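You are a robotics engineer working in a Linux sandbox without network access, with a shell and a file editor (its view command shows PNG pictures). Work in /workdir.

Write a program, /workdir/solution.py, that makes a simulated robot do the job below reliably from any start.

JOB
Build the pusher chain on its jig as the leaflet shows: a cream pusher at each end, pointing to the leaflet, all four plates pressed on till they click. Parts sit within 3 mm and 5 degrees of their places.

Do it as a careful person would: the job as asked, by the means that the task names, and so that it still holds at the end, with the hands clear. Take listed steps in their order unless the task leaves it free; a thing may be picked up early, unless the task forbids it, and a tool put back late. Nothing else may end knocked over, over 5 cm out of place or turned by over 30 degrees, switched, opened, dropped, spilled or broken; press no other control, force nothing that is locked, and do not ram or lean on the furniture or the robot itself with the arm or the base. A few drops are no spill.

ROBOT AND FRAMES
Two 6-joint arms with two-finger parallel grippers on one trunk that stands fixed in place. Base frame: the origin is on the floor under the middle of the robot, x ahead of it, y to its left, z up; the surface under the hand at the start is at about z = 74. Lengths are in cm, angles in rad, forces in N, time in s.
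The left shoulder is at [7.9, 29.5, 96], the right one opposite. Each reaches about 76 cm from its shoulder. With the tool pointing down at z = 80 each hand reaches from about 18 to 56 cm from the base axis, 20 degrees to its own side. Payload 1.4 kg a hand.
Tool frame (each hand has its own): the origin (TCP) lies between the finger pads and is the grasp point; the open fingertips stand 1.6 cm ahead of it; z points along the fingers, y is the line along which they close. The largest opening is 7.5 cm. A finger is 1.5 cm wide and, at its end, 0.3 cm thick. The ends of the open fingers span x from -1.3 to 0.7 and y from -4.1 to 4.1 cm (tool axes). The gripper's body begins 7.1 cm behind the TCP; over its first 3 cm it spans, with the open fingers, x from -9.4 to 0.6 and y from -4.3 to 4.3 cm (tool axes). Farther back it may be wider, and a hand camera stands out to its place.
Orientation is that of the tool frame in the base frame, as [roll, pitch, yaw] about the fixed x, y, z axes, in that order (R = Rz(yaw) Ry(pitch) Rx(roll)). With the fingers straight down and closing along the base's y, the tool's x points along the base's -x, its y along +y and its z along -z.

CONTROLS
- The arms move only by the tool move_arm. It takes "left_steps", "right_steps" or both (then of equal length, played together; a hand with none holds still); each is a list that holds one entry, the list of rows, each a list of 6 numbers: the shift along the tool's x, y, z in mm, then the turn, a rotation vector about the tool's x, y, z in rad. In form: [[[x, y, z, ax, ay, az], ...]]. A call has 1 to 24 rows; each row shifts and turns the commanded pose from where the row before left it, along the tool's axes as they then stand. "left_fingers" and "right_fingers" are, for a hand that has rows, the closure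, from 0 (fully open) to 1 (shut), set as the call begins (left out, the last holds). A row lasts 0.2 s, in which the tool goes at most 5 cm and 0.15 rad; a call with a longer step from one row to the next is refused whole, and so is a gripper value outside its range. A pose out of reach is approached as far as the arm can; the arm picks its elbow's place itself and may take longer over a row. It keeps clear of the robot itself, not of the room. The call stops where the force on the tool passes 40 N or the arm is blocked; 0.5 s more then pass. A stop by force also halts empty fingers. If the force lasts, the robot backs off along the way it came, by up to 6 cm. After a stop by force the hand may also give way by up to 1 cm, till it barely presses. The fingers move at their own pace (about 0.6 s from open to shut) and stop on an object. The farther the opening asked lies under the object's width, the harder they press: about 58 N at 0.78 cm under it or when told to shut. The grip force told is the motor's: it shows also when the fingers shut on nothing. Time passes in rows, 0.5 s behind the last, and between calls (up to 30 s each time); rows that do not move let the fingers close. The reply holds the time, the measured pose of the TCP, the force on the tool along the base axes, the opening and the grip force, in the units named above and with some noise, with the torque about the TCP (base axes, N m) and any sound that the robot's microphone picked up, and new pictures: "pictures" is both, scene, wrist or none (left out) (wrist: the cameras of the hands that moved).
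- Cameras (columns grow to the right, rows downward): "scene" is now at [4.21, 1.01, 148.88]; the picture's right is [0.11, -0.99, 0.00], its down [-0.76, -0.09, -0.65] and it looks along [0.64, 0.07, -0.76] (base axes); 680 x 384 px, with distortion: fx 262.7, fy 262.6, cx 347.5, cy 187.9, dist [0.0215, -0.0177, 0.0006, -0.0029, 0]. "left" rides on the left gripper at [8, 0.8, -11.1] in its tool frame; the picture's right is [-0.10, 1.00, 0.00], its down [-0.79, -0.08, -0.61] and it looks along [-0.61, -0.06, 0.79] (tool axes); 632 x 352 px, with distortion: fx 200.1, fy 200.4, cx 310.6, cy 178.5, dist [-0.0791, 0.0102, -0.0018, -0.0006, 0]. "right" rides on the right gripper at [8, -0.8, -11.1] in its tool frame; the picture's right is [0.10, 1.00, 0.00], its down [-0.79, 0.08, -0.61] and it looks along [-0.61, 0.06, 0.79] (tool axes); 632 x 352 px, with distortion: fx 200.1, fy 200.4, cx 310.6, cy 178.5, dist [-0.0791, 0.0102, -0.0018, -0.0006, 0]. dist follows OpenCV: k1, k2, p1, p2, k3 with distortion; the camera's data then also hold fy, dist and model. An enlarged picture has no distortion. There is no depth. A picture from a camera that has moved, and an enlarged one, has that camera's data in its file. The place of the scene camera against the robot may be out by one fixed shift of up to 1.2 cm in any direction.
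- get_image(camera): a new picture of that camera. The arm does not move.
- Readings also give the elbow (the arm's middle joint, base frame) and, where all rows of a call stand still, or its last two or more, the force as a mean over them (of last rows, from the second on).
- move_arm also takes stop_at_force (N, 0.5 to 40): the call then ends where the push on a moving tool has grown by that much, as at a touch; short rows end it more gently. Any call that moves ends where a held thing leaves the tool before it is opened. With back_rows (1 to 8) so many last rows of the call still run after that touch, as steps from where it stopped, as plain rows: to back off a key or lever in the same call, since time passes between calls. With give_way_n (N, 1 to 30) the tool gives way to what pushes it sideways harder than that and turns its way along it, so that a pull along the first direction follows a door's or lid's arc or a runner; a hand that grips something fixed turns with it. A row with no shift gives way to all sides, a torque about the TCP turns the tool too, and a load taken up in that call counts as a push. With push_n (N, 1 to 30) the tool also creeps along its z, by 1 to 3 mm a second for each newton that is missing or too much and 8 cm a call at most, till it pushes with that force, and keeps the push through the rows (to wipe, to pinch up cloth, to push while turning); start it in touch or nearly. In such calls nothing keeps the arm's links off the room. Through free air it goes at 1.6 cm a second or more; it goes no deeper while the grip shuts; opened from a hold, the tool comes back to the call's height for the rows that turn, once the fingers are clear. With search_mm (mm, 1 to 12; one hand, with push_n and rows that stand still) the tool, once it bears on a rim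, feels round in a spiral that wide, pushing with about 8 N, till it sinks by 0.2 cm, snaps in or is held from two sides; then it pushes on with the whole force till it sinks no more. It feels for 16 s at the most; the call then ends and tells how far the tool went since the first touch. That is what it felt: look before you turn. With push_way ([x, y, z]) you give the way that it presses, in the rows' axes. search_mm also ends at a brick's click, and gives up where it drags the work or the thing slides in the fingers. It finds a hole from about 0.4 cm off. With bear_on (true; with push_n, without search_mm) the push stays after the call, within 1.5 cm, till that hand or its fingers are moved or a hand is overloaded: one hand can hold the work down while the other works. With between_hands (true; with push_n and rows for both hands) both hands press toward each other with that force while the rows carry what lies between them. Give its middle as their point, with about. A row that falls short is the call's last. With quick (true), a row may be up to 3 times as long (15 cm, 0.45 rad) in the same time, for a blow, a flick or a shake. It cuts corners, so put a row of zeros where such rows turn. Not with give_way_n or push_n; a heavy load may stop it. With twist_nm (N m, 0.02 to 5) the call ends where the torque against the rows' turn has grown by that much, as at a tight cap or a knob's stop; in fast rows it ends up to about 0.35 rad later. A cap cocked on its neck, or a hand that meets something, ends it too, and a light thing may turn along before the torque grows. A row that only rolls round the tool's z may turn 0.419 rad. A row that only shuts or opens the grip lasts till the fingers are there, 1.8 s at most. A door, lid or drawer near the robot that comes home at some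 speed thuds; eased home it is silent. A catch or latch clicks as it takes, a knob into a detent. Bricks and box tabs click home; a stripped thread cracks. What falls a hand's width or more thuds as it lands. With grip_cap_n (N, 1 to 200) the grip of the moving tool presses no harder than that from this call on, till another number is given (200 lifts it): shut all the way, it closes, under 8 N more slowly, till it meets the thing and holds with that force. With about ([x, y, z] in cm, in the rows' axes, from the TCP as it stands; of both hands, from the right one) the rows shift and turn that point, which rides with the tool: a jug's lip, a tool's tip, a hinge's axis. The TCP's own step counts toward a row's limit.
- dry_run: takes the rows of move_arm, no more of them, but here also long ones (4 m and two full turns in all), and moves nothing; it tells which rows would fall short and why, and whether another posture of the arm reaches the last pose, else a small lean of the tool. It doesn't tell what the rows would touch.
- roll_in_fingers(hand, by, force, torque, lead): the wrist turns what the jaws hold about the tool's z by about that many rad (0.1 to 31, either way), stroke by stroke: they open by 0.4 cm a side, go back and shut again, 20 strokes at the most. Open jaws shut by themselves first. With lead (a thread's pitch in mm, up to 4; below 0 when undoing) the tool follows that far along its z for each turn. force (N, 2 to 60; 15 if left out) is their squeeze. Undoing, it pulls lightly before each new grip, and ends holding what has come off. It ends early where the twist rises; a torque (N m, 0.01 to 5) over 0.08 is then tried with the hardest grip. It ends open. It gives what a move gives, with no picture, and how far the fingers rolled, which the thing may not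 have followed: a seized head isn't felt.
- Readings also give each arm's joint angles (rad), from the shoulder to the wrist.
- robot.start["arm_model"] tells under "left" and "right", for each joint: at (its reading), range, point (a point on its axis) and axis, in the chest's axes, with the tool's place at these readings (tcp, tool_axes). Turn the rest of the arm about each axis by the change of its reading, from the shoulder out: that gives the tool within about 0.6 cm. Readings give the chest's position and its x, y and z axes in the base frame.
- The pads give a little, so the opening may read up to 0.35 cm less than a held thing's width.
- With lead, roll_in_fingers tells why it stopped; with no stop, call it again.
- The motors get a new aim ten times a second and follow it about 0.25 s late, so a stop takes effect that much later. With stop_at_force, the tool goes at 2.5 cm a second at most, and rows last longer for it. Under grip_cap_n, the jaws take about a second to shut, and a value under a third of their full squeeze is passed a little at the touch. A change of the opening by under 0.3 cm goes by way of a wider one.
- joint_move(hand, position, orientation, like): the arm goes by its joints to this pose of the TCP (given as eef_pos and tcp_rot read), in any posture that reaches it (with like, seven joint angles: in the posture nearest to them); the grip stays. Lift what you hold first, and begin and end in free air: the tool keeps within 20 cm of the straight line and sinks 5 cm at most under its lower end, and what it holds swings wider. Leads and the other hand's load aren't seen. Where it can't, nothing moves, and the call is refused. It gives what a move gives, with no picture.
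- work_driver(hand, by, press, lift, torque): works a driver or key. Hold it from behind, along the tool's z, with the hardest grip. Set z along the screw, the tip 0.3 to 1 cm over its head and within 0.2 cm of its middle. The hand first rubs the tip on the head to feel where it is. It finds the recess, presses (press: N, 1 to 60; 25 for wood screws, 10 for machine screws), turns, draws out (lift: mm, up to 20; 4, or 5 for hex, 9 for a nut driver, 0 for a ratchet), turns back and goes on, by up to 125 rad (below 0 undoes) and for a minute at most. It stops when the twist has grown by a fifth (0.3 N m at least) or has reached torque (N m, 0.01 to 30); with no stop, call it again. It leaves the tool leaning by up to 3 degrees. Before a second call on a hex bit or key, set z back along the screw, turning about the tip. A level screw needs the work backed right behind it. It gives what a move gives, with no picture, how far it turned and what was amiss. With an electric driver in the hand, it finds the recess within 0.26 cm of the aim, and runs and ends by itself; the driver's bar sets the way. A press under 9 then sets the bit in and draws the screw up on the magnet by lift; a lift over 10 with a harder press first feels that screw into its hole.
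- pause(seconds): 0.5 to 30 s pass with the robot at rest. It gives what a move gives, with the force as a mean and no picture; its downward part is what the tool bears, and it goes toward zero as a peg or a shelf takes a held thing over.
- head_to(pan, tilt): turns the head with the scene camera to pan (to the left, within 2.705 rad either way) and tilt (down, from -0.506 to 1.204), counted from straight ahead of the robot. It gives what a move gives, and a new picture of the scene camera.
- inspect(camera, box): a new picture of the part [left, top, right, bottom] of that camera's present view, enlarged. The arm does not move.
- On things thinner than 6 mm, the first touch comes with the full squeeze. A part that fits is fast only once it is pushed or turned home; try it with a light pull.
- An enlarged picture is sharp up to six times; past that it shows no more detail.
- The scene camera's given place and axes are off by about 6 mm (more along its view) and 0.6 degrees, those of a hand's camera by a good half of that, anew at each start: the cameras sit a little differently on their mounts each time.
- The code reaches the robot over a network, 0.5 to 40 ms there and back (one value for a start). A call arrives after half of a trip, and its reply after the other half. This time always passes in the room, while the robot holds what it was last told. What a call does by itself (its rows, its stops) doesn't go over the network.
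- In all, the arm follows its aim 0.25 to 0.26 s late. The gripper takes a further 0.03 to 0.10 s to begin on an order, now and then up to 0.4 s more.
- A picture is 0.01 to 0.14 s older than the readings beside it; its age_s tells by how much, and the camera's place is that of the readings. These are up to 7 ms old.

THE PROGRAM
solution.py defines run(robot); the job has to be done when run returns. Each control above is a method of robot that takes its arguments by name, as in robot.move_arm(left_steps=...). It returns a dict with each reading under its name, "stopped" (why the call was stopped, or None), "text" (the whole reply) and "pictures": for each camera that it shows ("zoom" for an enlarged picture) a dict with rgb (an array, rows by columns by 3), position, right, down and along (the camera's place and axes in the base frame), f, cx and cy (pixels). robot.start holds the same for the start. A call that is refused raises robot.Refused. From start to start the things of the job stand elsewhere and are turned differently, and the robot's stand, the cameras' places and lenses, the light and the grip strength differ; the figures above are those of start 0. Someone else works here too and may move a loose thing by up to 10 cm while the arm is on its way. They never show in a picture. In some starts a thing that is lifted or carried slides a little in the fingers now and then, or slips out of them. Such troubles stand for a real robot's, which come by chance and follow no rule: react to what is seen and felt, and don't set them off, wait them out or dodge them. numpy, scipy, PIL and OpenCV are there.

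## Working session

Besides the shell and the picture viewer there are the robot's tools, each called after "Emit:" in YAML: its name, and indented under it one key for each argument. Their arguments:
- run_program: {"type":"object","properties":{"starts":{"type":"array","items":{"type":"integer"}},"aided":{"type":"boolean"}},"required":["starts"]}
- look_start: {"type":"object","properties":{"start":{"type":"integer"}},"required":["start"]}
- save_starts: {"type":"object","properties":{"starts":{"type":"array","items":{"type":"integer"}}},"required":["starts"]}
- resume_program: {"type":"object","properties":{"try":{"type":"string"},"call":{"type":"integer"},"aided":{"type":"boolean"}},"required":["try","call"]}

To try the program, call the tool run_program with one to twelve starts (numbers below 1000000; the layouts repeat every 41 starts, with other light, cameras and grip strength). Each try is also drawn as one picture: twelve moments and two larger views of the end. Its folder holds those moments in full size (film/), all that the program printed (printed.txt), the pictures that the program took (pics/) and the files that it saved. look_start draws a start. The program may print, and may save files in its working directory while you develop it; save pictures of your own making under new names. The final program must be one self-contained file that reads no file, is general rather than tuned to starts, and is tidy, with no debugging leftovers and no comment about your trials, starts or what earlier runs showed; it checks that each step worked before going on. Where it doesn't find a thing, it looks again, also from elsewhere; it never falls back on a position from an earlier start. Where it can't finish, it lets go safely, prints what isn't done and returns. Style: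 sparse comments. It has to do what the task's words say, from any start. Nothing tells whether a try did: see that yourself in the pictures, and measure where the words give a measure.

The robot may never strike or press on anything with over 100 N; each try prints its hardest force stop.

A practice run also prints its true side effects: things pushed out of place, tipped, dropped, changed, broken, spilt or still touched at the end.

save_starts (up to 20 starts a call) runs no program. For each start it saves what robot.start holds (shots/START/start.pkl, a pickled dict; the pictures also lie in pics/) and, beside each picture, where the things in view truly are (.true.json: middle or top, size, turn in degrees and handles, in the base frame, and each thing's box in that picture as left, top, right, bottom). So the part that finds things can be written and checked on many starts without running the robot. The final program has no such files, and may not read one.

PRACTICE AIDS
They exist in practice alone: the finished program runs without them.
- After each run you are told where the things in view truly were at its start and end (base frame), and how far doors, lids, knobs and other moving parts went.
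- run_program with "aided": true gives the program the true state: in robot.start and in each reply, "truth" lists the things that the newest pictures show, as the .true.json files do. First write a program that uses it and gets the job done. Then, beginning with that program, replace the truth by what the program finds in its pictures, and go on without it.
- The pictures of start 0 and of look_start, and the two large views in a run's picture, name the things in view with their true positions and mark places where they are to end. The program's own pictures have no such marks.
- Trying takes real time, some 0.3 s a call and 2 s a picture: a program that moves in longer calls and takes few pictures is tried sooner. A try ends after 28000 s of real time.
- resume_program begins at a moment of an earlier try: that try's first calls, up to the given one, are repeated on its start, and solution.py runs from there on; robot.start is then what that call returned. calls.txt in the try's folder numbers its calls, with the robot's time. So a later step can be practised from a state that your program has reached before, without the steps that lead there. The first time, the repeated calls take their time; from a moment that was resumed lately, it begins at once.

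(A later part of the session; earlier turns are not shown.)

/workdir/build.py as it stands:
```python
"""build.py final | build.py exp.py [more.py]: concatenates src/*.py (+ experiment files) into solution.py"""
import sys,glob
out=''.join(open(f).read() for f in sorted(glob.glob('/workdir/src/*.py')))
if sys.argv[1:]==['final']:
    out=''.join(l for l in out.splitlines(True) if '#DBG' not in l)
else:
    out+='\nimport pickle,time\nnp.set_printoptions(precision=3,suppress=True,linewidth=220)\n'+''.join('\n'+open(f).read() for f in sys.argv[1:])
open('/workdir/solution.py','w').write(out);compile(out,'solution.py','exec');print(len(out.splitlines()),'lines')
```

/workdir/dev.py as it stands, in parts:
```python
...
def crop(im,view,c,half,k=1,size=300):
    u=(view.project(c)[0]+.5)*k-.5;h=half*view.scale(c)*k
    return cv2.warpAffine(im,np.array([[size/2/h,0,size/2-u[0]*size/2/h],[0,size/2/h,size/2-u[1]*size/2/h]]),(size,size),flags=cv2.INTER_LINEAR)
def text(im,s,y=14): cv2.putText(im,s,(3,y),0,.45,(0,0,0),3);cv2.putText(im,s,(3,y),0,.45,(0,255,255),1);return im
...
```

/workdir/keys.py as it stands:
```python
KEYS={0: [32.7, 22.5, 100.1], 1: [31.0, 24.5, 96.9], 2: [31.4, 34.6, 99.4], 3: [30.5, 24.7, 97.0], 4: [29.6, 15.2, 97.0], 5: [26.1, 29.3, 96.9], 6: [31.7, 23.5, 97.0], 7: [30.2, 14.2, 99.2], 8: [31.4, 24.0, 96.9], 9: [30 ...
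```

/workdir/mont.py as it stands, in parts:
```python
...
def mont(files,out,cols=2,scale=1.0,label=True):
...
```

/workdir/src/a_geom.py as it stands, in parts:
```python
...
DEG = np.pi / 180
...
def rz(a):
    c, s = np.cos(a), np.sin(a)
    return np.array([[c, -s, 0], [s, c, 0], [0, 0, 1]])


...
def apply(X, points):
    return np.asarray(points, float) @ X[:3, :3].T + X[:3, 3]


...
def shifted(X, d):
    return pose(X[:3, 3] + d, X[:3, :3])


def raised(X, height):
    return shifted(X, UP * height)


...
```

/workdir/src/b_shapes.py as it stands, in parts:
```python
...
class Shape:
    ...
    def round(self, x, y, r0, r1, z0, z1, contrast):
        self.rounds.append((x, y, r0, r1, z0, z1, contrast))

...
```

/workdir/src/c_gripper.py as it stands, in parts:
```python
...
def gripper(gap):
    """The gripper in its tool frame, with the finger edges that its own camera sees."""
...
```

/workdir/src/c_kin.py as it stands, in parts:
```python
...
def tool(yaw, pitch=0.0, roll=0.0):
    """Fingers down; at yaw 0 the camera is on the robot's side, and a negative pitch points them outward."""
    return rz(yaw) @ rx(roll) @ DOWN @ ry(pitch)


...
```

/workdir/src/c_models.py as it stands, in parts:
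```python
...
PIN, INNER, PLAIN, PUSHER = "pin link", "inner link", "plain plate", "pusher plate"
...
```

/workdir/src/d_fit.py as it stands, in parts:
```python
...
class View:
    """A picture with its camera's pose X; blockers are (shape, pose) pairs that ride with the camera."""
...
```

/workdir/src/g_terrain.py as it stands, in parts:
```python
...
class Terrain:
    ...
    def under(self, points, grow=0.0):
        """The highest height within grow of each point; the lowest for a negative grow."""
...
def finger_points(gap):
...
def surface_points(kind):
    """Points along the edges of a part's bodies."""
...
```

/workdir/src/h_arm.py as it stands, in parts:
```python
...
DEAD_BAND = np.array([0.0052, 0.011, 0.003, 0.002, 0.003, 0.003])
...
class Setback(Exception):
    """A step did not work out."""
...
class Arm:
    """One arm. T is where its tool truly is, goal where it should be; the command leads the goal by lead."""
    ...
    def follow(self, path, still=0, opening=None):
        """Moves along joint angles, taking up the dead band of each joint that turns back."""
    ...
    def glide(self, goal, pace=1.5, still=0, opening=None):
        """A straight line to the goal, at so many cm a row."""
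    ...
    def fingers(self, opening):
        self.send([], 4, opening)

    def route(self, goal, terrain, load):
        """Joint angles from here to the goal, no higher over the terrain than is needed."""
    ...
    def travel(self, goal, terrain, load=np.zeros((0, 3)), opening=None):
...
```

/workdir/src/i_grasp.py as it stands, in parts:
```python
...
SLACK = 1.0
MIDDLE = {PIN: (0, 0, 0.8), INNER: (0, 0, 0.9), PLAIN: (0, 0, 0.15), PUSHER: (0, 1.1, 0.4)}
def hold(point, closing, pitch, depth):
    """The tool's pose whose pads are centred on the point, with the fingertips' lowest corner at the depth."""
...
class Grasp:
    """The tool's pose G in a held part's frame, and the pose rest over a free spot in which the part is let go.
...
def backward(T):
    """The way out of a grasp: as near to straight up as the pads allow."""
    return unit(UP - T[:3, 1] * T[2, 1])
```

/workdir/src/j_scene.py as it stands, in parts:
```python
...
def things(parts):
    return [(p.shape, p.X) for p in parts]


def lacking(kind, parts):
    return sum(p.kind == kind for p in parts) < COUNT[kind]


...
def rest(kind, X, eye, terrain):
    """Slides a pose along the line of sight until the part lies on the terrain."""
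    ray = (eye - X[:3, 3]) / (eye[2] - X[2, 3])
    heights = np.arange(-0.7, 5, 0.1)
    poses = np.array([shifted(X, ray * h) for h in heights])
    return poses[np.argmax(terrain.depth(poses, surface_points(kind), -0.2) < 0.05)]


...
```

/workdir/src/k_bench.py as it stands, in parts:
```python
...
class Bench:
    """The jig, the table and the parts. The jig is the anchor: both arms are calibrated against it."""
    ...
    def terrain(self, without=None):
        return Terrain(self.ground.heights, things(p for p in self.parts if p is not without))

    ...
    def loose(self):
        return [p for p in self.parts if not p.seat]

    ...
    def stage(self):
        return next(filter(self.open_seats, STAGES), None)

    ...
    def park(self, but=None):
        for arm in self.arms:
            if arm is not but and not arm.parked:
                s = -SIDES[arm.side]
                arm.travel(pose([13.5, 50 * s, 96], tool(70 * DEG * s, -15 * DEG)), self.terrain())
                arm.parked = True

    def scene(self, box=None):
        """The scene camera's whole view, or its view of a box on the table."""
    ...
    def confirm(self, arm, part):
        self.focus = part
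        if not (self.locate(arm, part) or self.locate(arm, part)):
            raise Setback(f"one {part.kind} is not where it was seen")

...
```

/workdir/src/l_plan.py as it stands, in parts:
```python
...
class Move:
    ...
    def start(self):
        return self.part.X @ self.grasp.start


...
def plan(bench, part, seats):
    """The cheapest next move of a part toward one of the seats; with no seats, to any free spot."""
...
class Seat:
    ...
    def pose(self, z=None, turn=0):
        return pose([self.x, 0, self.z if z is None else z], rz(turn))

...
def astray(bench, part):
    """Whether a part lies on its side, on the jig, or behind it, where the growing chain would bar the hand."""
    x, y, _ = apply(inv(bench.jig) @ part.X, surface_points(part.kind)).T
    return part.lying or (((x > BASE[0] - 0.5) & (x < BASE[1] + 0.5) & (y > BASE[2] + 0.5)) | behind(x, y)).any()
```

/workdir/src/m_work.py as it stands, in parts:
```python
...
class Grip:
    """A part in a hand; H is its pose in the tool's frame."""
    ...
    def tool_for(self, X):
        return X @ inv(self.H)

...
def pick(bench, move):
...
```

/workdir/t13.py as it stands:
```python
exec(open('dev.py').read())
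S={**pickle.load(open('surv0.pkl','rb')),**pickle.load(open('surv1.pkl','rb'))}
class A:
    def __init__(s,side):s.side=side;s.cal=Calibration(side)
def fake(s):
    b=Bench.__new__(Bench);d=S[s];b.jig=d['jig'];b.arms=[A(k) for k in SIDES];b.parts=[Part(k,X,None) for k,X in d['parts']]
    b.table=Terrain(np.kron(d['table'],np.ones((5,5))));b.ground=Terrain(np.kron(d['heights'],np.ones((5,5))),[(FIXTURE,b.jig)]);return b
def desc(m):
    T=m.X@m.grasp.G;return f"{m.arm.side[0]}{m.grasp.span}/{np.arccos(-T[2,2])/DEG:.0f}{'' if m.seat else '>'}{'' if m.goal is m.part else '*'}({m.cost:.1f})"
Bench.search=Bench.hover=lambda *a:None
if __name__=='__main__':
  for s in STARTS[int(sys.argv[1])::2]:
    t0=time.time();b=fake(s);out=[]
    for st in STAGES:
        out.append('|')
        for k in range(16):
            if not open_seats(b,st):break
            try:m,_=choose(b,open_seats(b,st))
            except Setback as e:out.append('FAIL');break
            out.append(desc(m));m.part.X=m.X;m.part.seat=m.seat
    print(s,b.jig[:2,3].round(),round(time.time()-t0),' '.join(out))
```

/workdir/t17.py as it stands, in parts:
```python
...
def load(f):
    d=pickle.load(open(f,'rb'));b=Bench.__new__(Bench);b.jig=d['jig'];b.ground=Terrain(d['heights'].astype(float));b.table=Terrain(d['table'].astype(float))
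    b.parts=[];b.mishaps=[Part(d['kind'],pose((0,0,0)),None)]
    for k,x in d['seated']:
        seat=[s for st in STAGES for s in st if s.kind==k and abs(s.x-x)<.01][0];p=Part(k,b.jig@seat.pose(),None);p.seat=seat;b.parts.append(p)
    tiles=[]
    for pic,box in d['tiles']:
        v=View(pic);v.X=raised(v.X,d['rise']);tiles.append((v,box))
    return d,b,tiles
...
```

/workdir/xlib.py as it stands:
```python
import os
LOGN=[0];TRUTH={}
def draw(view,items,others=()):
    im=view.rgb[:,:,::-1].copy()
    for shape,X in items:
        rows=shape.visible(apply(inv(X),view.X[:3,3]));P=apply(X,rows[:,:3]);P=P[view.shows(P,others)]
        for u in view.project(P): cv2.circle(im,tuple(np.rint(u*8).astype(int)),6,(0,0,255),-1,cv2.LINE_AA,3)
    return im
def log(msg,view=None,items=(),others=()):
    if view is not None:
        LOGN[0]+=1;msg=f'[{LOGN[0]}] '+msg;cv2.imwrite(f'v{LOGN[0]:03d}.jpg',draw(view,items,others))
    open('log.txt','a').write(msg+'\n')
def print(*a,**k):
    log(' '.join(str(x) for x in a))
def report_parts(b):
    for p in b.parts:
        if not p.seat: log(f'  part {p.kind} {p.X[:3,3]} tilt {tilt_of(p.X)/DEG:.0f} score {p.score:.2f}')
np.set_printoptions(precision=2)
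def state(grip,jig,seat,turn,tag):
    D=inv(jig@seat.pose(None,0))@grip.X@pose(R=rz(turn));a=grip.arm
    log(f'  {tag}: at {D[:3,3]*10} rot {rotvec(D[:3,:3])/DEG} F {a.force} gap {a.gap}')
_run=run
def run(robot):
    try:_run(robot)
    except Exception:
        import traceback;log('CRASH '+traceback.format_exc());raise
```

```bash
cd /workdir && cat > e12.py <<'E'
MOST_SETBACKS,MOST_STEPS=22,90
DROP=dict(kinds={},lay={},rng=None,n=0,k=0)
def lose(grip,phase):
    a=grip.arm;DROP['n']+=1;X=grip.X
    a.fingers(grip.asked)
    log(f'DROP {DROP["n"]} {grip.part.kind} {phase} at {X[:3,3]}');DROP['note']=grip.part.kind
    raise Setback('the held thing left the tool')
def maybe_drop(grip,phase,path=None):
    kind=grip.part.kind
    if getattr(grip,'fate',None) is None:
        grip.fate='no'
        if DROP['kinds'].get(kind,0)>0 and not grip.part.lying and not (DROP.get('last')==kind and DROP['rng'].random()<.5):
            grip.fate=DROP['rng'].choice(['carry','h1','h2'],p=[.35,.5,.15])
    if grip.fate!=phase:return
    a=grip.arm;DROP['kinds'][kind]-=1;DROP['last']=kind
    if path is not None:
        k=int(DROP['rng'].uniform(.35,.95)*len(path));a.lead=a.drag*DEAD_BAND
        try:a.follow(path[:max(k-2,1)]);a.follow(path[max(k-2,1):k+1],0,grip.width+.5)
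        except Setback:pass
        a.goal=a.T
    else:
        try:a.fingers(grip.width+.5)
        except Setback:pass
    lose(grip,phase)
_carry=Grip.carry
def carry(self,X,terrain):
    if getattr(self,'fate',None) in (None,'carry') and self.arm.grip is self:
        maybe_drop(self,'carry',self.arm.route(self.tool_for(X),terrain,apply(self.H,surface_points(self.part.kind))))
    _carry(self,X,terrain)
Grip.carry=carry
_sight=sight_both
def sight_both(bench,grip,seat,jig,slack):
    out=_sight(bench,grip,seat,jig,slack);maybe_drop(grip,'h1' if slack[0,0]>.03 else 'h2');return out
_grasps,_spots,_step=grasps_of,free_spots,step
def laying(kind):
    out=[];point,depth,width={PIN:((0,0,1.3),.65,4.38),INNER:((0,0,1.2),.55,5.4)}[kind]
    for closing,(first,last) in itertools.product((90*DEG,-90*DEG),((30,-45),(22.5,-45),(-45,30),(-37.5,30))):
        G=hold(point,closing,first*DEG,depth);rest=pose(R=tool(closing,last*DEG)@G[:3,:3].T)
        low=min(apply(rest,surface_points(kind))[:,2].min(),apply(rest@G,finger_points(width))[:,2].min()-.2)
        out.append(Grasp(G,width,0,rest=shifted(rest,-np.r_[apply(rest,MIDDLE[kind])[:2],low])))
    return out
def step(bench,seats):
    global grasps_of,free_spots
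    kind=seats[0].kind;todo=DROP['lay'].get(kind);rng=DROP['rng']
    if not todo or any(astray(bench,p) for p in bench.loose()) or lacking(kind,bench.parts) or (DROP.get('laid')==len(seats) and len(seats)>len(todo)): return _step(bench,seats)
    DROP['laid']=len(seats);where=todo[0]
    def spots(bench,kind,terrain,count):
        lo,hi={'jig':((-13,-3),(17,3)),'rack':((-13,-17),(17,-5)),'table':((20,-18),(32,3))}[where];P=[]
        r=np.random.default_rng(DROP['n']+DROP['s']*10);x,y=r.uniform(lo,hi)
        if where=='table' and kind==PIN:x=3-x
        for _ in range(60):
            X=bench.jig@pose((x+r.normal()*1.5,y+r.normal()*.7,0),rz(r.uniform(0,6.3)));X[2,3]=terrain.under(X[:3,3],3.0)+.3;P.append(X)
        return np.array(P),r.uniform(0,1.5,60)
    grasps_of,free_spots=(lambda k:laying(k) if k==kind else _grasps(k)),spots
    try:
        move=min((plan(bench,p,()) for p in bench.loose() if p.kind==kind),key=lambda m:m.cost)
        if move.cost<np.inf:
            bench.focus=move.part;bench.park(but=move.arm)
            move.arm.travel(shifted(move.start,backward(move.start)*4.5),bench.terrain(),opening=move.grasp.span+SLACK);bench.confirm(move.arm,move.part)
    finally: grasps_of,free_spots=_grasps,_spots
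    if move.cost==np.inf:
        log('LAY impossible');return _step(bench,seats)
    grip=pick(bench,move);grip.fate='no';todo.pop(0)
    grip.carry(raised(move.X,.5),bench.terrain(grip.part))
    try:grip.arm.fingers(grip.width+.8)
    except Setback:pass
    grip.arm.glide(raised(grip.arm.goal,2.5));lose(grip,'lay_'+where)
def pack(v): return dict(pic=v.pic,X=v.X,gap=getattr(v,'gap',None),B=v.blockers[0][1] if v.blockers else None)
_survey=Bench.survey
def survey(self):
    _survey(self)
    if DROP.get('note') or DROP['n']:
        r=self.robot.get_image(camera='scene');kind=DROP.pop('note',None)
        log('TRUTH '+' '.join(f"{t['centre']} tilt {t.get('tilt')} yaw {t.get('yaw')};" for t in r.get('truth',[]) if t['name']==(kind or self.stage()[0].kind)))
        if kind:
            x,y=self.jig[:2,3];v=self.scene((x-20,x+9,y-22,y+18));log('after drop',v,things(p for p in self.loose() if p.kind==kind))
            pickle.dump(dict(truth=r.get('truth'),kind=kind,jig=self.jig,rise=self.rise,tiles=[(t.pic,b) for t,b in TILES[-1]],views=[pack(t) for t,b in TILES[-1]],
            seated=[(p.kind,p.seat.x) for p in self.parts if p.seat],parts=[(p.kind,p.X) for p in self.parts],heights=self.ground.heights.astype(np.float16),table=self.table.heights>0),open(f'drop{DROP["n"]}.pkl','wb'))
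Bench.survey=survey
TILES=[];_rec=recognise
def recognise(bench,tiles,known):
    TILES[:]=[tiles];return _rec(bench,tiles,known)
_vinit=View.__init__
def vinit(self,picture,X=None):
    _vinit(self,picture,X);self.pic=picture
View.__init__=vinit
_look=Arm.look
def look(self,*a):
    v=_look(self,*a);v.gap=round(self.gap,1);return v
Arm.look=look
_run2=run
def run(robot):
    s=min(KEYS,key=lambda s:np.abs(np.subtract(KEYS[s],robot.start['left_eef_pos'])).sum())
    DROP['s']=s+SEED;DROP['rng']=np.random.default_rng(s+SEED);DROP['kinds']={k:v for k,v in PLAN[s].items() if isinstance(v,int)};DROP['lay']={k:v.split() for k,v in PLAN[s].items() if isinstance(v,str)};_run2(robot)
E
cat > e12a.py <<'E'
SEED=0
PLAN={0:{PIN:'table jig',INNER:'jig'},1:{PIN:'jig table',INNER:'table'},4:{PIN:'rack jig',INNER:'rack'},6:{PIN:'jig jig',INNER:'jig'},
2:{PIN:'table',INNER:'table jig'},3:{PIN:'jig',INNER:'jig rack'},5:{PIN:'rack',INNER:'rack jig'},7:{PIN:'jig',INNER:'jig table'},
8:{PLAIN:4,PUSHER:2},10:{PLAIN:4,PUSHER:2},15:{PLAIN:4},16:{PLAIN:3,PUSHER:3}}
E
python build.py xlib.py keys.py e12.py e12a.py && sed -i 's/open_seats(b,st)/b.open_seats(st)/g; s/^Bench.search=Bench.hover=lambda \*a:None/Bench.search=Bench.hover=lambda *a:()/' t13.py && (python t13.py 0 | cut -c1-220)
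```

```text
2143 lines
0 [52.  2.] 8 | l4.38/8(0.3) l4.38/15(0.5) l4.38/30(1.4) l4.38/38(2.7) | r1.8/0(0.0) r1.8/8(0.4) r1.8/8>(2.0) l1.8/8(0.2) r5.4/30(3.2) | r1.8/8(1.2) l1.8/8(1.3) | l1.2/15(0.4) r1.2/23(0.8)
2 [53.  7.] 10 | r1.8/23>(2.4) l0.78/38>(4.1) l4.38/8(0.1) l4.38/15(0.3) l4.38/23(0.8) l4.38/30(1.5) | r1.8/8(0.2) r1.8/15(2.3) r1.8/0>(1.9) l1.8/8(0.3) r1.8/8>(2.2) l1.8/15(0.4) | l1.8/23(1.9) l5.4/0>(3.2) l1.8/8(0.7) |
5 [42.  7.] 11 | l1.2/0>(1.7) l1.8/0>(1.7) r1.8/8>(2.4) l4.38/0(0.0) l4.38/0(0.0) l4.38/8(1.1) l4.38/30>(2.2) l4.38/8(0.2) | r1.8/0(0.0) r1.8/0(0.0) r1.8/15(1.0) r1.8/23>(2.0) l1.8/0(0.0) | l1.8/0(0.3) r1.8/8(0.6) | l1.2
7 [43. -4.] 10 | r1.2/0>(1.7) l1.8/8>(1.9) l4.38/0(0.0) l4.38/8(0.1) l4.38/15(0.7) l4.38/15>(1.8) r4.38/8(0.1) | r1.8/0(0.0) r1.8/0(0.0) r1.8/0(0.0) r5.4/8(1.3) | r1.8/0(0.3) l1.8/8(0.5) | r1.2/0(0.0) l1.2/0(0.4)
11 [57. 12.] 12 | l1.2/15>(1.8) l1.2/15>(1.9) l4.38/15(0.4) l4.38/23(0.8) l4.38/23(1.0) l4.38/38(2.2) | r1.8/30(1.8) r1.8/0>(2.4) l1.8/15(0.8) r1.8/0>(2.6) l1.8/23(1.0) r1.8/8>(3.7) l1.8/30(2.0) | l1.8/23(1.0) r5.4/0>(4.
15 [52. -3.] 8 | l1.2/8>(1.7) r5.4/8>(2.4) r4.38/8(0.1) l4.38/15(0.4) l4.38/23(0.9) l4.38/0>(2.0) r4.38/15(0.4) | r1.8/0(0.0) r1.8/8(0.1) r1.8/8(0.6) r1.8/8>(2.3) l1.8/8(0.5) | r1.8/0(0.3) l1.8/23(1.0) | r1.2/15(0.4) l1.
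17 [42.  7.] 9 | l1.8/30>(3.7) l4.38/0(0.0) l4.38/0(0.0) l4.38/0(0.0) l0.78/23(2.9) | r1.8/0(0.0) r1.8/0(0.0) r1.8/15(0.7) r1.8/8>(1.8) l1.8/0(0.0) | l1.8/0(0.3) l5.4/15(2.2) | l1.2/0(0.0) r1.2/8(0.1)
```

Emit:
run_program:
  starts: [0,1,2,3,4,5,6,7,8,10,15,16]
  aided: true

```text
start 0: the program ran to its end; ended at 1603 s after 874 calls; force stops 0; side effects: none; picture: runs/022_start0/film.png
truly, at the start (base frame, cm): pin link middle [31.7, 25.1, 75.4], turned 135.0 degrees; inner link middle [47.7, -40.1, 74.9], turned 69.0 degrees; pin link middle [46.0, 16.8, 75.4], turned 84.0 degrees; inner link middle [44.2, -21.2, 74.9], turned -47.0 degrees; pin link middle [38.1, 37.5, 75.4], turned -14.0 degrees; inner link middle [54.1, -23.8, 74.9], turned 153.0 degrees; pin link middle [62.4, 34.4, 75.4], turned -69.0 degrees; inner link middle [32.9, -39.9, 74.9], turned -83.0 degrees; pusher plate middle [39.3, 4.0, 76.3], turned -90.0 degrees; plain plate middle [32.1, 6.8, 74.2], turned 69.0 degrees; plain plate middle [45.8, -10.8, 75.1], turned 177.0 degrees; pusher plate middle [37.5, -8.5, 76.2], turned 21.0 degrees
truly, at the end (base frame, cm): pin link middle [52.5, 12.5, 76.6], turned 90.0 degrees; inner link middle [47.7, -40.1, 74.9], turned 69.0 degrees; pin link middle [52.5, 5.3, 76.6], turned 90.0 degrees; inner link middle [44.2, -21.2, 74.9], turned -47.0 degrees; pin link middle [52.5, -1.8, 76.6], turned 89.0 degrees; inner link middle [54.1, -23.8, 74.9], turned 153.0 degrees; pin link middle [54.2, 0.2, 75.9], turned 111.0 degrees; inner link middle [32.9, -39.9, 74.9], turned -83.0 degrees; pusher plate middle [39.3, 4.0, 76.3], turned -90.0 degrees; plain plate middle [32.1, 6.8, 74.2], turned 69.0 degrees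; plain plate middle [45.8, -10.8, 75.1], turned 177.0 degrees; pusher plate middle [37.5, -8.5, 76.2], turned 21.0 degrees

start 1: the program ran to its end; ended at 1613 s after 1167 calls; force stops 0; side effects: none; picture: runs/022_start1/film.png
truly, at the start (base frame, cm): pin link middle [30.5, 27.5, 75.4], turned -104.0 degrees; inner link middle [51.0, -34.7, 74.9], turned -44.0 degrees; pin link middle [55.3, 29.2, 75.4], turned 170.0 degrees; inner link middle [45.4, -25.3, 74.9], turned 156.0 degrees; pin link middle [34.3, 43.2, 75.4], turned 80.0 degrees; inner link middle [47.7, -19.2, 74.9], turned 28.0 degrees; pin link middle [46.4, 43.0, 75.4], turned 45.0 degrees; inner link middle [39.1, -13.6, 74.9], turned -66.0 degrees; pusher plate middle [31.5, 8.9, 75.3], turned 91.0 degrees; plain plate middle [29.4, 14.2, 75.3], turned 178.0 degrees; plain plate middle [31.1, -18.1, 74.2], turned 75.0 degrees; pusher plate middle [33.6, 0.2, 76.1], turned 18.0 degrees
truly, at the end (base frame, cm): pin link middle [47.5, -3.9, 76.6], turned -91.0 degrees; inner link middle [47.5, -0.3, 76.4], turned 90.0 degrees; pin link middle [47.5, 3.2, 76.6], turned -90.0 degrees; inner link middle [47.5, -7.5, 76.4], turned -90.0 degrees; pin link middle [47.5, 17.6, 76.6], turned 90.0 degrees; inner link middle [47.5, 6.8, 76.4], turned 90.0 degrees; pin link middle [47.5, 10.4, 76.6], turned -90.0 degrees; inner link middle [47.5, 14.0, 76.4], turned -90.0 degrees; pusher plate middle [50.3, 17.6, 78.0], turned -90.0 degrees; plain plate middle [47.5, 10.4, 77.5], turned -90.0 degrees; plain plate middle [47.5, 3.2, 77.5], turned 91.0 degrees; pusher plate middle [50.3, -4.0, 78.0], turned -91.0 degrees

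start 2: the program ran to its end; ended at 1876 s after 1329 calls; force stops 0; side effects: none; picture: runs/022_start2/film.png
truly, at the start (base frame, cm): pin link middle [35.6, 33.9, 75.4], turned -106.0 degrees; inner link middle [52.1, -34.2, 74.9], turned 73.0 degrees; pin link middle [54.9, 35.8, 75.4], turned 143.0 degrees; inner link middle [41.1, -23.9, 74.9], turned -124.0 degrees; pin link middle [65.7, 11.1, 75.4], turned 177.0 degrees; inner link middle [41.3, -35.4, 74.9], turned -178.0 degrees; pin link middle [42.4, 47.5, 75.4], turned 48.0 degrees; inner link middle [52.5, -18.2, 74.9], turned 1.0 degrees; pusher plate middle [30.7, 5.8, 74.8], turned 33.0 degrees; plain plate middle [39.4, 22.3, 74.2], turned 0.0 degrees; plain plate middle [52.7, -4.8, 75.6], turned 37.0 degrees; pusher plate middle [35.8, -4.8, 76.3], turned -32.0 degrees
truly, at the end (base frame, cm): pin link middle [52.6, 17.5, 76.6], turned -90.0 degrees; inner link middle [52.5, -0.4, 76.4], turned 91.0 degrees; pin link middle [52.5, -4.0, 76.6], turned 89.0 degrees; inner link middle [52.5, 6.8, 76.4], turned 90.0 degrees; pin link middle [52.5, 3.2, 76.6], turned -89.0 degrees; inner link middle [52.5, -7.6, 76.4], turned 90.0 degrees; pin link middle [52.5, 10.4, 76.6], turned 89.0 degrees; inner link middle [52.5, 14.0, 76.4], turned -91.0 degrees; pusher plate middle [55.3, -4.1, 78.0], turned -91.0 degrees; plain plate middle [52.5, 10.4, 77.5], turned -91.0 degrees; plain plate middle [52.5, 3.2, 77.5], turned 91.0 degrees; pusher plate middle [55.4, 17.5, 78.0], turned -90.0 degrees

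start 3: the program ran to its end; ended at 1923 s after 1113 calls; force stops 0; side effects: none; picture: runs/022_start3/film.png
truly, at the start (base frame, cm): pin link middle [62.9, 25.6, 75.4], turned 148.0 degrees; inner link middle [45.6, -19.0, 74.9], turned -165.0 degrees; pin link middle [48.4, 21.2, 75.4], turned -86.0 degrees; inner link middle [55.5, -31.5, 74.9], turned 179.0 degrees; pin link middle [41.0, 25.6, 75.4], turned 74.0 degrees; inner link middle [44.7, -32.6, 74.9], turned 131.0 degrees; pin link middle [33.3, 40.5, 75.4], turned -9.0 degrees; inner link middle [38.4, -33.9, 74.9], turned -108.0 degrees; pusher plate middle [41.3, 8.1, 75.5], turned -72.0 degrees; plain plate middle [31.7, 18.7, 74.2], turned -73.0 degrees; plain plate middle [51.9, -10.0, 75.6], turned 85.0 degrees; pusher plate middle [39.5, -7.3, 75.8], turned -91.0 degrees
truly, at the end (base frame, cm): pin link middle [52.5, -8.9, 76.6], turned 89.0 degrees; inner link middle [52.5, -12.5, 76.4], turned 90.0 degrees; pin link middle [52.5, -1.8, 76.6], turned -90.0 degrees; inner link middle [52.4, 8.9, 76.4], turned 90.0 degrees; pin link middle [52.5, 12.5, 76.6], turned 90.0 degrees; inner link middle [45.5, 6.3, 75.1], turned 167.0 degrees; pin link middle [52.5, 5.3, 76.6], turned -90.0 degrees; inner link middle [52.6, -5.3, 76.4], turned -90.0 degrees; pusher plate middle [41.3, 8.1, 75.5], turned -72.0 degrees; plain plate middle [31.7, 18.7, 74.2], turned -73.0 degrees; plain plate middle [50.5, -22.0, 74.2], turned -16.0 degrees; pusher plate middle [39.5, -7.3, 75.8], turned -91.0 degrees

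start 4: the program ran to its end; ended at 1494 s after 734 calls; force stops 0; side effects: none; picture: runs/022_start4/film.png
truly, at the start (base frame, cm): pin link middle [48.3, 23.0, 75.4], turned -57.0 degrees; inner link middle [42.8, -29.4, 74.9], turned 149.0 degrees; pin link middle [27.7, 30.2, 75.4], turned -40.0 degrees; inner link middle [26.2, -14.0, 74.9], turned 5.0 degrees; pin link middle [41.0, 29.6, 75.4], turned -179.0 degrees; inner link middle [46.8, -44.2, 74.9], turned -147.0 degrees; pin link middle [36.0, 14.3, 75.4], turned -146.0 degrees; inner link middle [49.6, -35.6, 74.9], turned 81.0 degrees; pusher plate middle [34.9, -0.5, 75.6], turned -166.0 degrees; plain plate middle [25.3, 12.2, 74.2], turned -99.0 degrees; plain plate middle [34.4, -17.0, 75.3], turned 141.0 degrees; pusher plate middle [27.5, -12.5, 76.1], turned -172.0 degrees
truly, at the end (base frame, cm): pin link middle [47.5, 7.6, 76.6], turned -90.0 degrees; inner link middle [42.8, -29.4, 74.9], turned 149.0 degrees; pin link middle [47.5, -6.8, 76.6], turned 90.0 degrees; inner link middle [26.2, -14.0, 74.9], turned 5.0 degrees; pin link middle [47.5, 0.4, 76.6], turned 89.0 degrees; inner link middle [46.8, -44.2, 74.9], turned -147.0 degrees; pin link middle [41.0, -13.0, 74.8], turned 21.0 degrees; inner link middle [49.6, -35.6, 74.9], turned 81.0 degrees; pusher plate middle [34.9, -0.5, 75.6], turned -166.0 degrees; plain plate middle [25.3, 12.2, 74.2], turned -99.0 degrees; plain plate middle [34.4, -17.0, 75.3], turned 141.0 degrees; pusher plate middle [27.5, -12.5, 76.1], turned -172.0 degrees

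start 5: the program ran to its end; ended at 2020 s after 1179 calls; force stops 0; side effects: none; picture: runs/022_start5/film.png
truly, at the start (base frame, cm): pin link middle [26.2, 23.9, 75.4], turned 94.0 degrees; inner link middle [34.7, -34.4, 74.9], turned -43.0 degrees; pin link middle [22.1, 21.2, 75.4], turned -87.0 degrees; inner link middle [31.7, -18.7, 74.9], turned 12.0 degrees; pin link middle [32.8, 41.1, 75.4], turned -84.0 degrees; inner link middle [23.9, -39.1, 74.9], turned 108.0 degrees; pin link middle [38.1, 48.8, 75.4], turned 166.0 degrees; inner link middle [29.0, -26.3, 74.9], turned 49.0 degrees; pusher plate middle [42.5, 5.6, 76.1], turned -71.0 degrees; plain plate middle [43.9, 18.6, 75.6], turned -138.0 degrees; plain plate middle [44.3, -10.3, 75.6], turned 98.0 degrees; pusher plate middle [32.2, -2.2, 75.3], turned -75.0 degrees
truly, at the end (base frame, cm): pin link middle [42.5, 3.2, 76.6], turned 90.0 degrees; inner link middle [42.5, -7.6, 76.4], turned 89.0 degrees; pin link middle [42.5, -4.0, 76.6], turned 90.0 degrees; inner link middle [42.5, -0.4, 76.4], turned -90.0 degrees; pin link middle [42.5, 17.5, 76.6], turned -90.0 degrees; inner link middle [42.5, 13.9, 76.4], turned -89.0 degrees; pin link middle [42.5, 10.3, 76.6], turned 90.0 degrees; inner link middle [45.4, -0.4, 76.1], turned 88.0 degrees; pusher plate middle [34.0, 26.0, 74.7], turned -16.0 degrees; plain plate middle [48.5, 26.2, 74.2], turned -136.0 degrees; plain plate middle [43.7, -16.4, 74.2], turned 164.0 degrees; pusher plate middle [32.1, -2.2, 75.3], turned -76.0 degrees

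start 6: the program ran to its end; ended at 2100 s after 1178 calls; force stops 0; side effects: none; picture: runs/022_start6/film.png
truly, at the start (base frame, cm): pin link middle [37.7, 40.8, 75.4], turned 11.0 degrees; inner link middle [37.0, -0.4, 74.9], turned 67.0 degrees; pin link middle [55.6, 36.1, 75.4], turned -145.0 degrees; inner link middle [68.4, -5.6, 74.9], turned -169.0 degrees; pin link middle [41.8, 23.3, 75.4], turned -111.0 degrees; inner link middle [46.2, -38.4, 74.9], turned 162.0 degrees; pin link middle [54.1, 24.6, 75.4], turned 13.0 degrees; inner link middle [67.5, -43.3, 74.9], turned 176.0 degrees; pusher plate middle [56.3, 4.3, 76.1], turned 154.0 degrees; plain plate middle [47.4, 8.3, 74.8], turned -8.0 degrees; plain plate middle [50.8, -18.0, 74.8], turned -174.0 degrees; pusher plate middle [50.4, -12.3, 74.8], turned -176.0 degrees
truly, at the end (base frame, cm): pin link middle [57.5, -9.0, 76.6], turned -90.0 degrees; inner link middle [37.0, -0.4, 74.9], turned 67.0 degrees; pin link middle [57.5, -1.8, 76.6], turned -90.0 degrees; inner link middle [62.5, 20.9, 74.9], turned -149.0 degrees; pin link middle [57.5, 12.5, 76.6], turned -90.0 degrees; inner link middle [46.2, -38.4, 74.9], turned 162.0 degrees; pin link middle [59.1, 4.6, 75.9], turned -156.0 degrees; inner link middle [67.5, -43.3, 74.9], turned 176.0 degrees; pusher plate middle [58.4, -23.5, 74.7], turned 136.0 degrees; plain plate middle [47.4, 8.3, 74.8], turned -8.0 degrees; plain plate middle [50.8, -18.0, 74.8], turned -174.0 degrees; pusher plate middle [50.4, -12.3, 74.8], turned -176.0 degrees

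start 7: the program ran to its end; ended at 1981 s after 1064 calls; force stops 0; side effects: none; picture: runs/022_start7/film.png
truly, at the start (base frame, cm): pin link middle [30.1, 22.5, 75.4], turned -16.0 degrees; inner link middle [40.3, -27.6, 74.9], turned 132.0 degrees; pin link middle [32.2, 43.6, 75.4], turned 159.0 degrees; inner link middle [28.8, -29.1, 74.9], turned 164.0 degrees; pin link middle [39.3, 29.4, 75.4], turned -163.0 degrees; inner link middle [47.4, -37.6, 74.9], turned 127.0 degrees; pin link middle [24.6, 16.5, 75.4], turned 87.0 degrees; inner link middle [35.2, -20.5, 74.9], turned -70.0 degrees; pusher plate middle [33.4, 2.1, 75.3], turned 110.0 degrees; plain plate middle [43.1, 3.7, 75.6], turned 117.0 degrees; plain plate middle [26.1, -18.6, 75.8], turned 58.0 degrees; pusher plate middle [41.1, -11.4, 76.1], turned -147.0 degrees; leaflet middle [62.1, -3.0, 87.3], turned -94.0 degrees
truly, at the end (base frame, cm): pin link middle [44.5, 2.0, 75.9], turned 105.0 degrees; inner link middle [40.3, -27.6, 74.9], turned 132.0 degrees; pin link middle [42.5, -6.8, 76.6], turned 90.0 degrees; inner link middle [28.8, -29.1, 74.9], turned 164.0 degrees; pin link middle [42.5, 7.6, 76.6], turned 89.0 degrees; inner link middle [47.4, -37.6, 74.9], turned 127.0 degrees; pin link middle [42.5, 0.4, 76.6], turned 90.0 degrees; inner link middle [35.2, -20.5, 74.9], turned -70.0 degrees; pusher plate middle [33.4, 2.1, 75.3], turned 110.0 degrees; plain plate middle [41.5, 16.2, 74.2], turned 150.0 degrees; plain plate middle [26.1, -18.6, 75.8], turned 58.0 degrees; pusher plate middle [34.0, -25.6, 74.7], turned -105.0 degrees

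start 8: the program ran to its end; ended at 1292 s after 903 calls; force stops 0; side effects: none; picture: runs/022_start8/film.png
truly, at the start (base frame, cm): pin link middle [60.0, 41.3, 75.4], turned 95.0 degrees; inner link middle [44.9, -13.3, 74.9], turned 24.0 degrees; pin link middle [45.2, 24.7, 75.4], turned -160.0 degrees; inner link middle [38.8, -34.0, 74.9], turned -100.0 degrees; pin link middle [48.6, 35.8, 75.4], turned 56.0 degrees; inner link middle [33.8, -20.4, 74.9], turned 44.0 degrees; pin link middle [43.8, 43.1, 75.4], turned 1.0 degrees; inner link middle [55.6, -15.3, 74.9], turned 34.0 degrees; pusher plate middle [31.6, 4.9, 74.7], turned -27.0 degrees; plain plate middle [31.7, 18.9, 74.2], turned 69.0 degrees; plain plate middle [31.8, -13.7, 74.2], turned 101.0 degrees; pusher plate middle [31.9, -5.6, 75.4], turned 102.0 degrees
truly, at the end (base frame, cm): pin link middle [52.5, -4.0, 76.6], turned 90.0 degrees; inner link middle [52.5, -0.4, 76.4], turned 90.0 degrees; pin link middle [52.5, 17.6, 76.6], turned -90.0 degrees; inner link middle [52.5, 14.0, 76.4], turned -91.0 degrees; pin link middle [52.5, 3.2, 76.6], turned 90.0 degrees; inner link middle [52.5, -7.5, 76.4], turned -90.0 degrees; pin link middle [52.5, 10.4, 76.6], turned -90.0 degrees; inner link middle [52.5, 6.8, 76.4], turned 91.0 degrees; pusher plate middle [55.3, -4.0, 78.0], turned -90.0 degrees; plain plate middle [52.5, 10.4, 77.5], turned 90.0 degrees; plain plate middle [52.5, 3.2, 77.5], turned 90.0 degrees; pusher plate middle [55.3, 17.6, 78.0], turned -90.0 degrees

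start 10: the program ran to its end; ended at 1502 s after 1098 calls; force stops 0; side effects: none; picture: runs/022_start10/film.png
truly, at the start (base frame, cm): pin link middle [45.5, 31.1, 75.4], turned 25.0 degrees; inner link middle [46.2, -28.6, 74.9], turned 74.0 degrees; pin link middle [34.8, 23.3, 75.4], turned 52.0 degrees; inner link middle [38.2, -19.1, 74.9], turned -111.0 degrees; pin link middle [50.7, 38.6, 75.4], turned -80.0 degrees; inner link middle [45.4, -35.8, 74.9], turned 42.0 degrees; pin link middle [43.1, 38.1, 75.4], turned -45.0 degrees; inner link middle [55.6, -27.9, 74.9], turned -67.0 degrees; pusher plate middle [40.1, 11.2, 75.7], turned 118.0 degrees; plain plate middle [47.8, 12.7, 74.8], turned -90.0 degrees; plain plate middle [44.5, -8.9, 74.6], turned 170.0 degrees; pusher plate middle [35.2, -3.4, 75.5], turned 73.0 degrees
truly, at the end (base frame, cm): pin link middle [52.5, 10.3, 76.6], turned 90.0 degrees; inner link middle [52.5, 6.7, 76.4], turned 90.0 degrees; pin link middle [52.5, 17.5, 76.6], turned 90.0 degrees; inner link middle [52.5, 13.9, 76.4], turned 90.0 degrees; pin link middle [52.5, -4.0, 76.6], turned -90.0 degrees; inner link middle [52.5, -7.6, 76.4], turned -91.0 degrees; pin link middle [52.5, 3.1, 76.6], turned -90.0 degrees; inner link middle [52.5, -0.4, 76.4], turned 91.0 degrees; pusher plate middle [55.3, 17.6, 78.0], turned -90.0 degrees; plain plate middle [52.5, 3.1, 77.5], turned -90.0 degrees; plain plate middle [52.5, 10.3, 77.5], turned -90.0 degrees; pusher plate middle [55.4, -4.0, 78.0], turned -90.0 degrees

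start 15: the program ran to its end; ended at 1388 s after 986 calls; force stops 0; side effects: none; picture: runs/022_start15/film.png
truly, at the start (base frame, cm): pin link middle [43.2, 23.7, 75.4], turned 111.0 degrees; inner link middle [47.9, -35.9, 74.9], turned 61.0 degrees; pin link middle [38.1, 34.7, 75.4], turned -163.0 degrees; inner link middle [56.0, -24.7, 74.9], turned -161.0 degrees; pin link middle [46.4, 13.7, 75.4], turned 32.0 degrees; inner link middle [46.8, -28.4, 74.9], turned -42.0 degrees; pin link middle [31.2, 8.0, 75.4], turned -169.0 degrees; inner link middle [38.4, -46.7, 74.9], turned -34.0 degrees; pusher plate middle [50.0, 3.3, 76.0], turned 23.0 degrees; plain plate middle [39.4, 13.3, 74.5], turned -90.0 degrees; plain plate middle [45.2, -16.7, 74.5], turned -140.0 degrees; pusher plate middle [46.7, -10.3, 75.0], turned -167.0 degrees; leaflet middle [75.4, -5.0, 87.3], turned -85.0 degrees
truly, at the end (base frame, cm): pin link middle [52.5, 0.4, 76.6], turned 90.0 degrees; inner link middle [52.5, -10.4, 76.4], turned -90.0 degrees; pin link middle [52.5, -6.8, 76.6], turned -91.0 degrees; inner link middle [52.5, 4.0, 76.4], turned -90.0 degrees; pin link middle [52.5, 7.6, 76.6], turned 91.0 degrees; inner link middle [52.5, -17.5, 76.4], turned 90.0 degrees; pin link middle [52.5, -14.0, 76.6], turned 90.0 degrees; inner link middle [52.5, -3.2, 76.4], turned -90.0 degrees; pusher plate middle [55.4, 7.6, 78.0], turned -89.0 degrees; plain plate middle [52.5, 0.4, 77.5], turned 90.0 degrees; plain plate middle [52.5, -6.8, 77.5], turned -91.0 degrees; pusher plate middle [55.3, -14.0, 78.0], turned -90.0 degrees

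start 16: the program ran to its end; ended at 1525 s after 1098 calls; force stops 1, the hardest at 40 N; side effects: none; picture: runs/022_start16/film.png
truly, at the start (base frame, cm): pin link middle [36.8, 36.6, 75.4], turned 25.0 degrees; inner link middle [28.2, -22.7, 74.9], turned -113.0 degrees; pin link middle [41.9, 50.4, 75.4], turned 48.0 degrees; inner link middle [59.4, -34.4, 74.9], turned 32.0 degrees; pin link middle [36.7, 29.5, 75.4], turned 18.0 degrees; inner link middle [57.8, -17.1, 74.9], turned -4.0 degrees; pin link middle [50.7, 45.9, 75.4], turned 52.0 degrees; inner link middle [40.9, -25.1, 74.9], turned -101.0 degrees; pusher plate middle [41.1, 15.5, 75.4], turned -46.0 degrees; plain plate middle [29.5, 19.1, 75.6], turned 141.0 degrees; plain plate middle [37.1, -11.4, 74.6], turned -6.0 degrees; pusher plate middle [27.6, 1.5, 75.2], turned 9.0 degrees; leaflet middle [69.1, 16.8, 87.3], turned -82.0 degrees
truly, at the end (base frame, cm): pin link middle [47.5, 3.2, 76.6], turned -89.0 degrees; inner link middle [47.5, -7.5, 76.4], turned 90.0 degrees; pin link middle [47.5, -4.0, 76.6], turned 91.0 degrees; inner link middle [47.6, 13.9, 76.4], turned 89.0 degrees; pin link middle [47.6, 17.5, 76.6], turned 90.0 degrees; inner link middle [47.5, 6.8, 76.4], turned 90.0 degrees; pin link middle [47.5, 10.4, 76.6], turned 89.0 degrees; inner link middle [47.5, -0.4, 76.4], turned 90.0 degrees; pusher plate middle [50.4, 17.5, 78.0], turned -90.0 degrees; plain plate middle [47.5, 10.4, 77.5], turned -91.0 degrees; plain plate middle [47.5, 3.2, 77.5], turned -89.0 degrees; pusher plate middle [50.4, -3.9, 78.0], turned -89.0 degrees
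```

```bash
cd /workdir; cat > /tmp/lg.sh <<'E'
# lg.sh run start drop nlines
awk -v n=$3 '/^DROP/{c++} c==n' /workdir/runs/$1_start$2/log.txt | grep -vE 'servo|trim|^$|part (pusher|plain)|down |  over|\] jig ' | sed -E 's/ +/ /g; s/ (pusher|plain) plate \[[^]]*\] next [0-9.]*//' | grep -v '^ *$' | cut -c1-170 | head -$4
E
for s in 0 1 2 3 4 5 6 7; do echo "=== $s"; grep -E 'DROP|LAY' runs/022_start$s/log.txt | cut -c1-70;  grep -E 'Setback|STOP|CRASH|Not done' runs/022_start$s/log.txt | cut -c1-100| sort | uniq -c; done
```

```text
=== 0
DROP 1 pin link lay_table at [40.1  24.12 77.81]
DROP 2 pin link lay_jig at [55.34  1.87 80.81]
      1 Not done: pin link 4, inner link 1, inner link 2, inner link 3, inner link 4, plain plate 1, plain p
     19 Setback: no pin link is to be found within reach
      1 Setback: one pin link is not where it was seen
      2 Setback: the held thing left the tool
      1 Setback: the pin link does not sit in the fingers as it should
=== 1
DROP 1 pin link lay_jig at [45.05 -9.98 80.66]
DROP 2 pin link lay_table at [39.28 26.79 77.97]
DROP 3 inner link lay_table at [ 49.2  -17.02  79.39]
      1 Setback: no hand can get at one pusher plate
      3 Setback: the held thing left the tool
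=== 2
DROP 1 pin link lay_table at [42.23 26.25 77.28]
DROP 2 inner link lay_table at [ 46.51 -19.04  77.89]
DROP 3 inner link lay_jig at [52.    7.02 80.42]
      3 Setback: one pin link is not where it was seen
      3 Setback: the held thing left the tool
      2 Setback: the pin link does not sit in the fingers as it should
=== 3
DROP 1 pin link lay_jig at [52.6   8.84 79.08]
DROP 2 inner link lay_jig at [ 50.14 -13.57  81.41]
DROP 3 inner link lay_rack at [42.22  7.68 79.18]
      1 Not done: inner link 2, plain plate 1, plain plate 2, pusher plate 1, pusher plate 2
     20 Setback: no inner link is to be found within reach
      3 Setback: the held thing left the tool
=== 4
DROP 1 pin link lay_rack at [ 40.53 -10.93  79.26]
      1 Not done: pin link 4, inner link 1, inner link 2, inner link 3, inner link 4, plain plate 1, plain p
     22 Setback: no pin link is to be found within reach
      1 Setback: the held thing left the tool
=== 5
DROP 1 pin link lay_rack at [34.98 -3.6  79.42]
DROP 2 inner link lay_rack at [27.39 -8.26 79.38]
DROP 3 inner link lay_jig at [43.17 -0.45 81.57]
      1 Not done: inner link 2, plain plate 1, plain plate 2, pusher plate 1, pusher plate 2
     16 Setback: no inner link is to be found within reach
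      4 Setback: one inner link is not where it was seen
      3 Setback: the held thing left the tool
=== 6
DROP 1 pin link lay_jig at [54.08  7.12 77.94]
DROP 2 pin link lay_jig at [58.88  2.19 80.58]
      1 Not done: pin link 2, inner link 1, inner link 2, inner link 3, inner link 4, plain plate 1, plain p
     12 Setback: no pin link is to be found within reach
      1 Setback: one inner link is not where it was seen
      2 Setback: one pin link is not where it was seen
      3 Setback: the hand's camera does not make out the jig
      2 Setback: the held thing left the tool
      1 Setback: the inner link does not sit in the fingers as it should
      1 Setback: the left arm cannot reach that
      1 Setback: the pin link does not sit in the fingers as it should
=== 7
DROP 1 pin link lay_jig at [45.13  0.34 79.58]
      1 Not done: pin link 4, inner link 1, inner link 2, inner link 3, inner link 4, plain plate 1, plain p
      1 STOP stopped in row 1 (left hand): the arm was blocked; the commanded pose is now the measured one [
     15 Setback: no pin link is to be found within reach
      2 Setback: one pin link is not where it was seen
      3 Setback: the hand's camera does not make out the jig
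      1 Setback: the held thing left the tool
      1 Setback: the left arm fell short: stopped in row 1 (left hand): the arm was blocked; the commanded p
      1 Setback: the pin link is not where it was let go
```

```bash
cd /workdir && cat > /tmp/e.py <<'E'
s=open('/workdir/t17.py').read()
s=s.replace("""    for pic,box in d['tiles']:
        v=View(pic);v.X=raised(v.X,d['rise']);tiles.append((v,box))""","""    for i,(pic,box) in enumerate(d['tiles']):
        v=View(pic);v.X=raised(v.X,d['rise']);tiles.append((v,box));v.hand=False
        if 'views' in d and d['views'][i]['gap'] is not None:
            w=d['views'][i];v.X=w['X'];v.blockers=[(gripper(w['gap']),w['B'])];v.hand=True""")
open('/workdir/t17.py','w').write(s)
E
python /tmp/e.py; cat > /tmp/dt.py <<'E'
__name__='x';exec(open('/workdir/t17.py').read())
ims=[]
for f in sorted(glob.glob('/workdir/runs/022_start?/drop*.pkl')):
    d,b,tiles=load(f);kind=d['kind']
    if kind!=sys.argv[1]+' link':continue
    place=np.array([np.mean(tiles[0][1][:2]),np.mean(tiles[0][1][2:])])
    t=min((t for t in d['truth'] if t['name']==kind and t['tilt']>30),key=lambda t:np.linalg.norm(t['centre'][:2]-place),default=None)
    if not t: _p(f,'upright');continue
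    c=np.array(t['centre']);_p(f,t)
    for v,box in tiles[:3]:
        im=crop(v.rgb[:,:,::-1].copy(),v,c,6,size=200);text(im,f"{f.split('start')[1][0]}.{f[-5]} t{t['tilt']}");ims.append(im)
mont(ims,'/tmp/m.png',9)
E
python /tmp/dt.py pin | cut -c1-200
```

```text
/workdir/runs/022_start0/drop1.pkl upright
/workdir/runs/022_start0/drop2.pkl {'name': 'pin link', 'centre': [53.4, 0.0, 75.9], 'size': [5.3, 1.8, 2.8], 'yaw': 96.0, 'tilt': 97, 'foot_top_z': [74.9, 77.0]}
/workdir/runs/022_start1/drop1.pkl upright
/workdir/runs/022_start1/drop2.pkl {'name': 'pin link', 'centre': [40.6, 29.4, 74.6], 'size': [5.3, 1.8, 2.8], 'yaw': 152.0, 'tilt': 105, 'foot_top_z': [73.4, 75.8]}
/workdir/runs/022_start2/drop1.pkl {'name': 'pin link', 'centre': [42.9, 27.5, 74.6], 'size': [5.3, 1.8, 2.8], 'yaw': 158.0, 'tilt': 105, 'foot_top_z': [73.4, 75.8]}
/workdir/runs/022_start3/drop1.pkl upright
/workdir/runs/022_start4/drop1.pkl {'name': 'pin link', 'centre': [41.0, -13.0, 74.8], 'size': [5.3, 1.8, 2.8], 'yaw': 21.0, 'tilt': 105, 'foot_top_z': [73.3, 76.3]}
/workdir/runs/022_start5/drop1.pkl upright
/workdir/runs/022_start6/drop1.pkl {'name': 'pin link', 'centre': [54.3, 9.5, 75.7], 'size': [5.3, 1.8, 2.8], 'yaw': -148.0, 'tilt': 113, 'foot_top_z': [74.2, 77.3]}
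/workdir/runs/022_start6/drop2.pkl {'name': 'pin link', 'centre': [58.8, 5.0, 75.9], 'size': [5.3, 1.8, 2.8], 'yaw': -161.0, 'tilt': 110, 'foot_top_z': [74.5, 77.3]}
/workdir/runs/022_start7/drop1.pkl {'name': 'pin link', 'centre': [43.2, 0.8, 75.8], 'size': [5.3, 1.8, 2.8], 'yaw': 90.0, 'tilt': 105, 'foot_top_z': [74.6, 77.0]}
```

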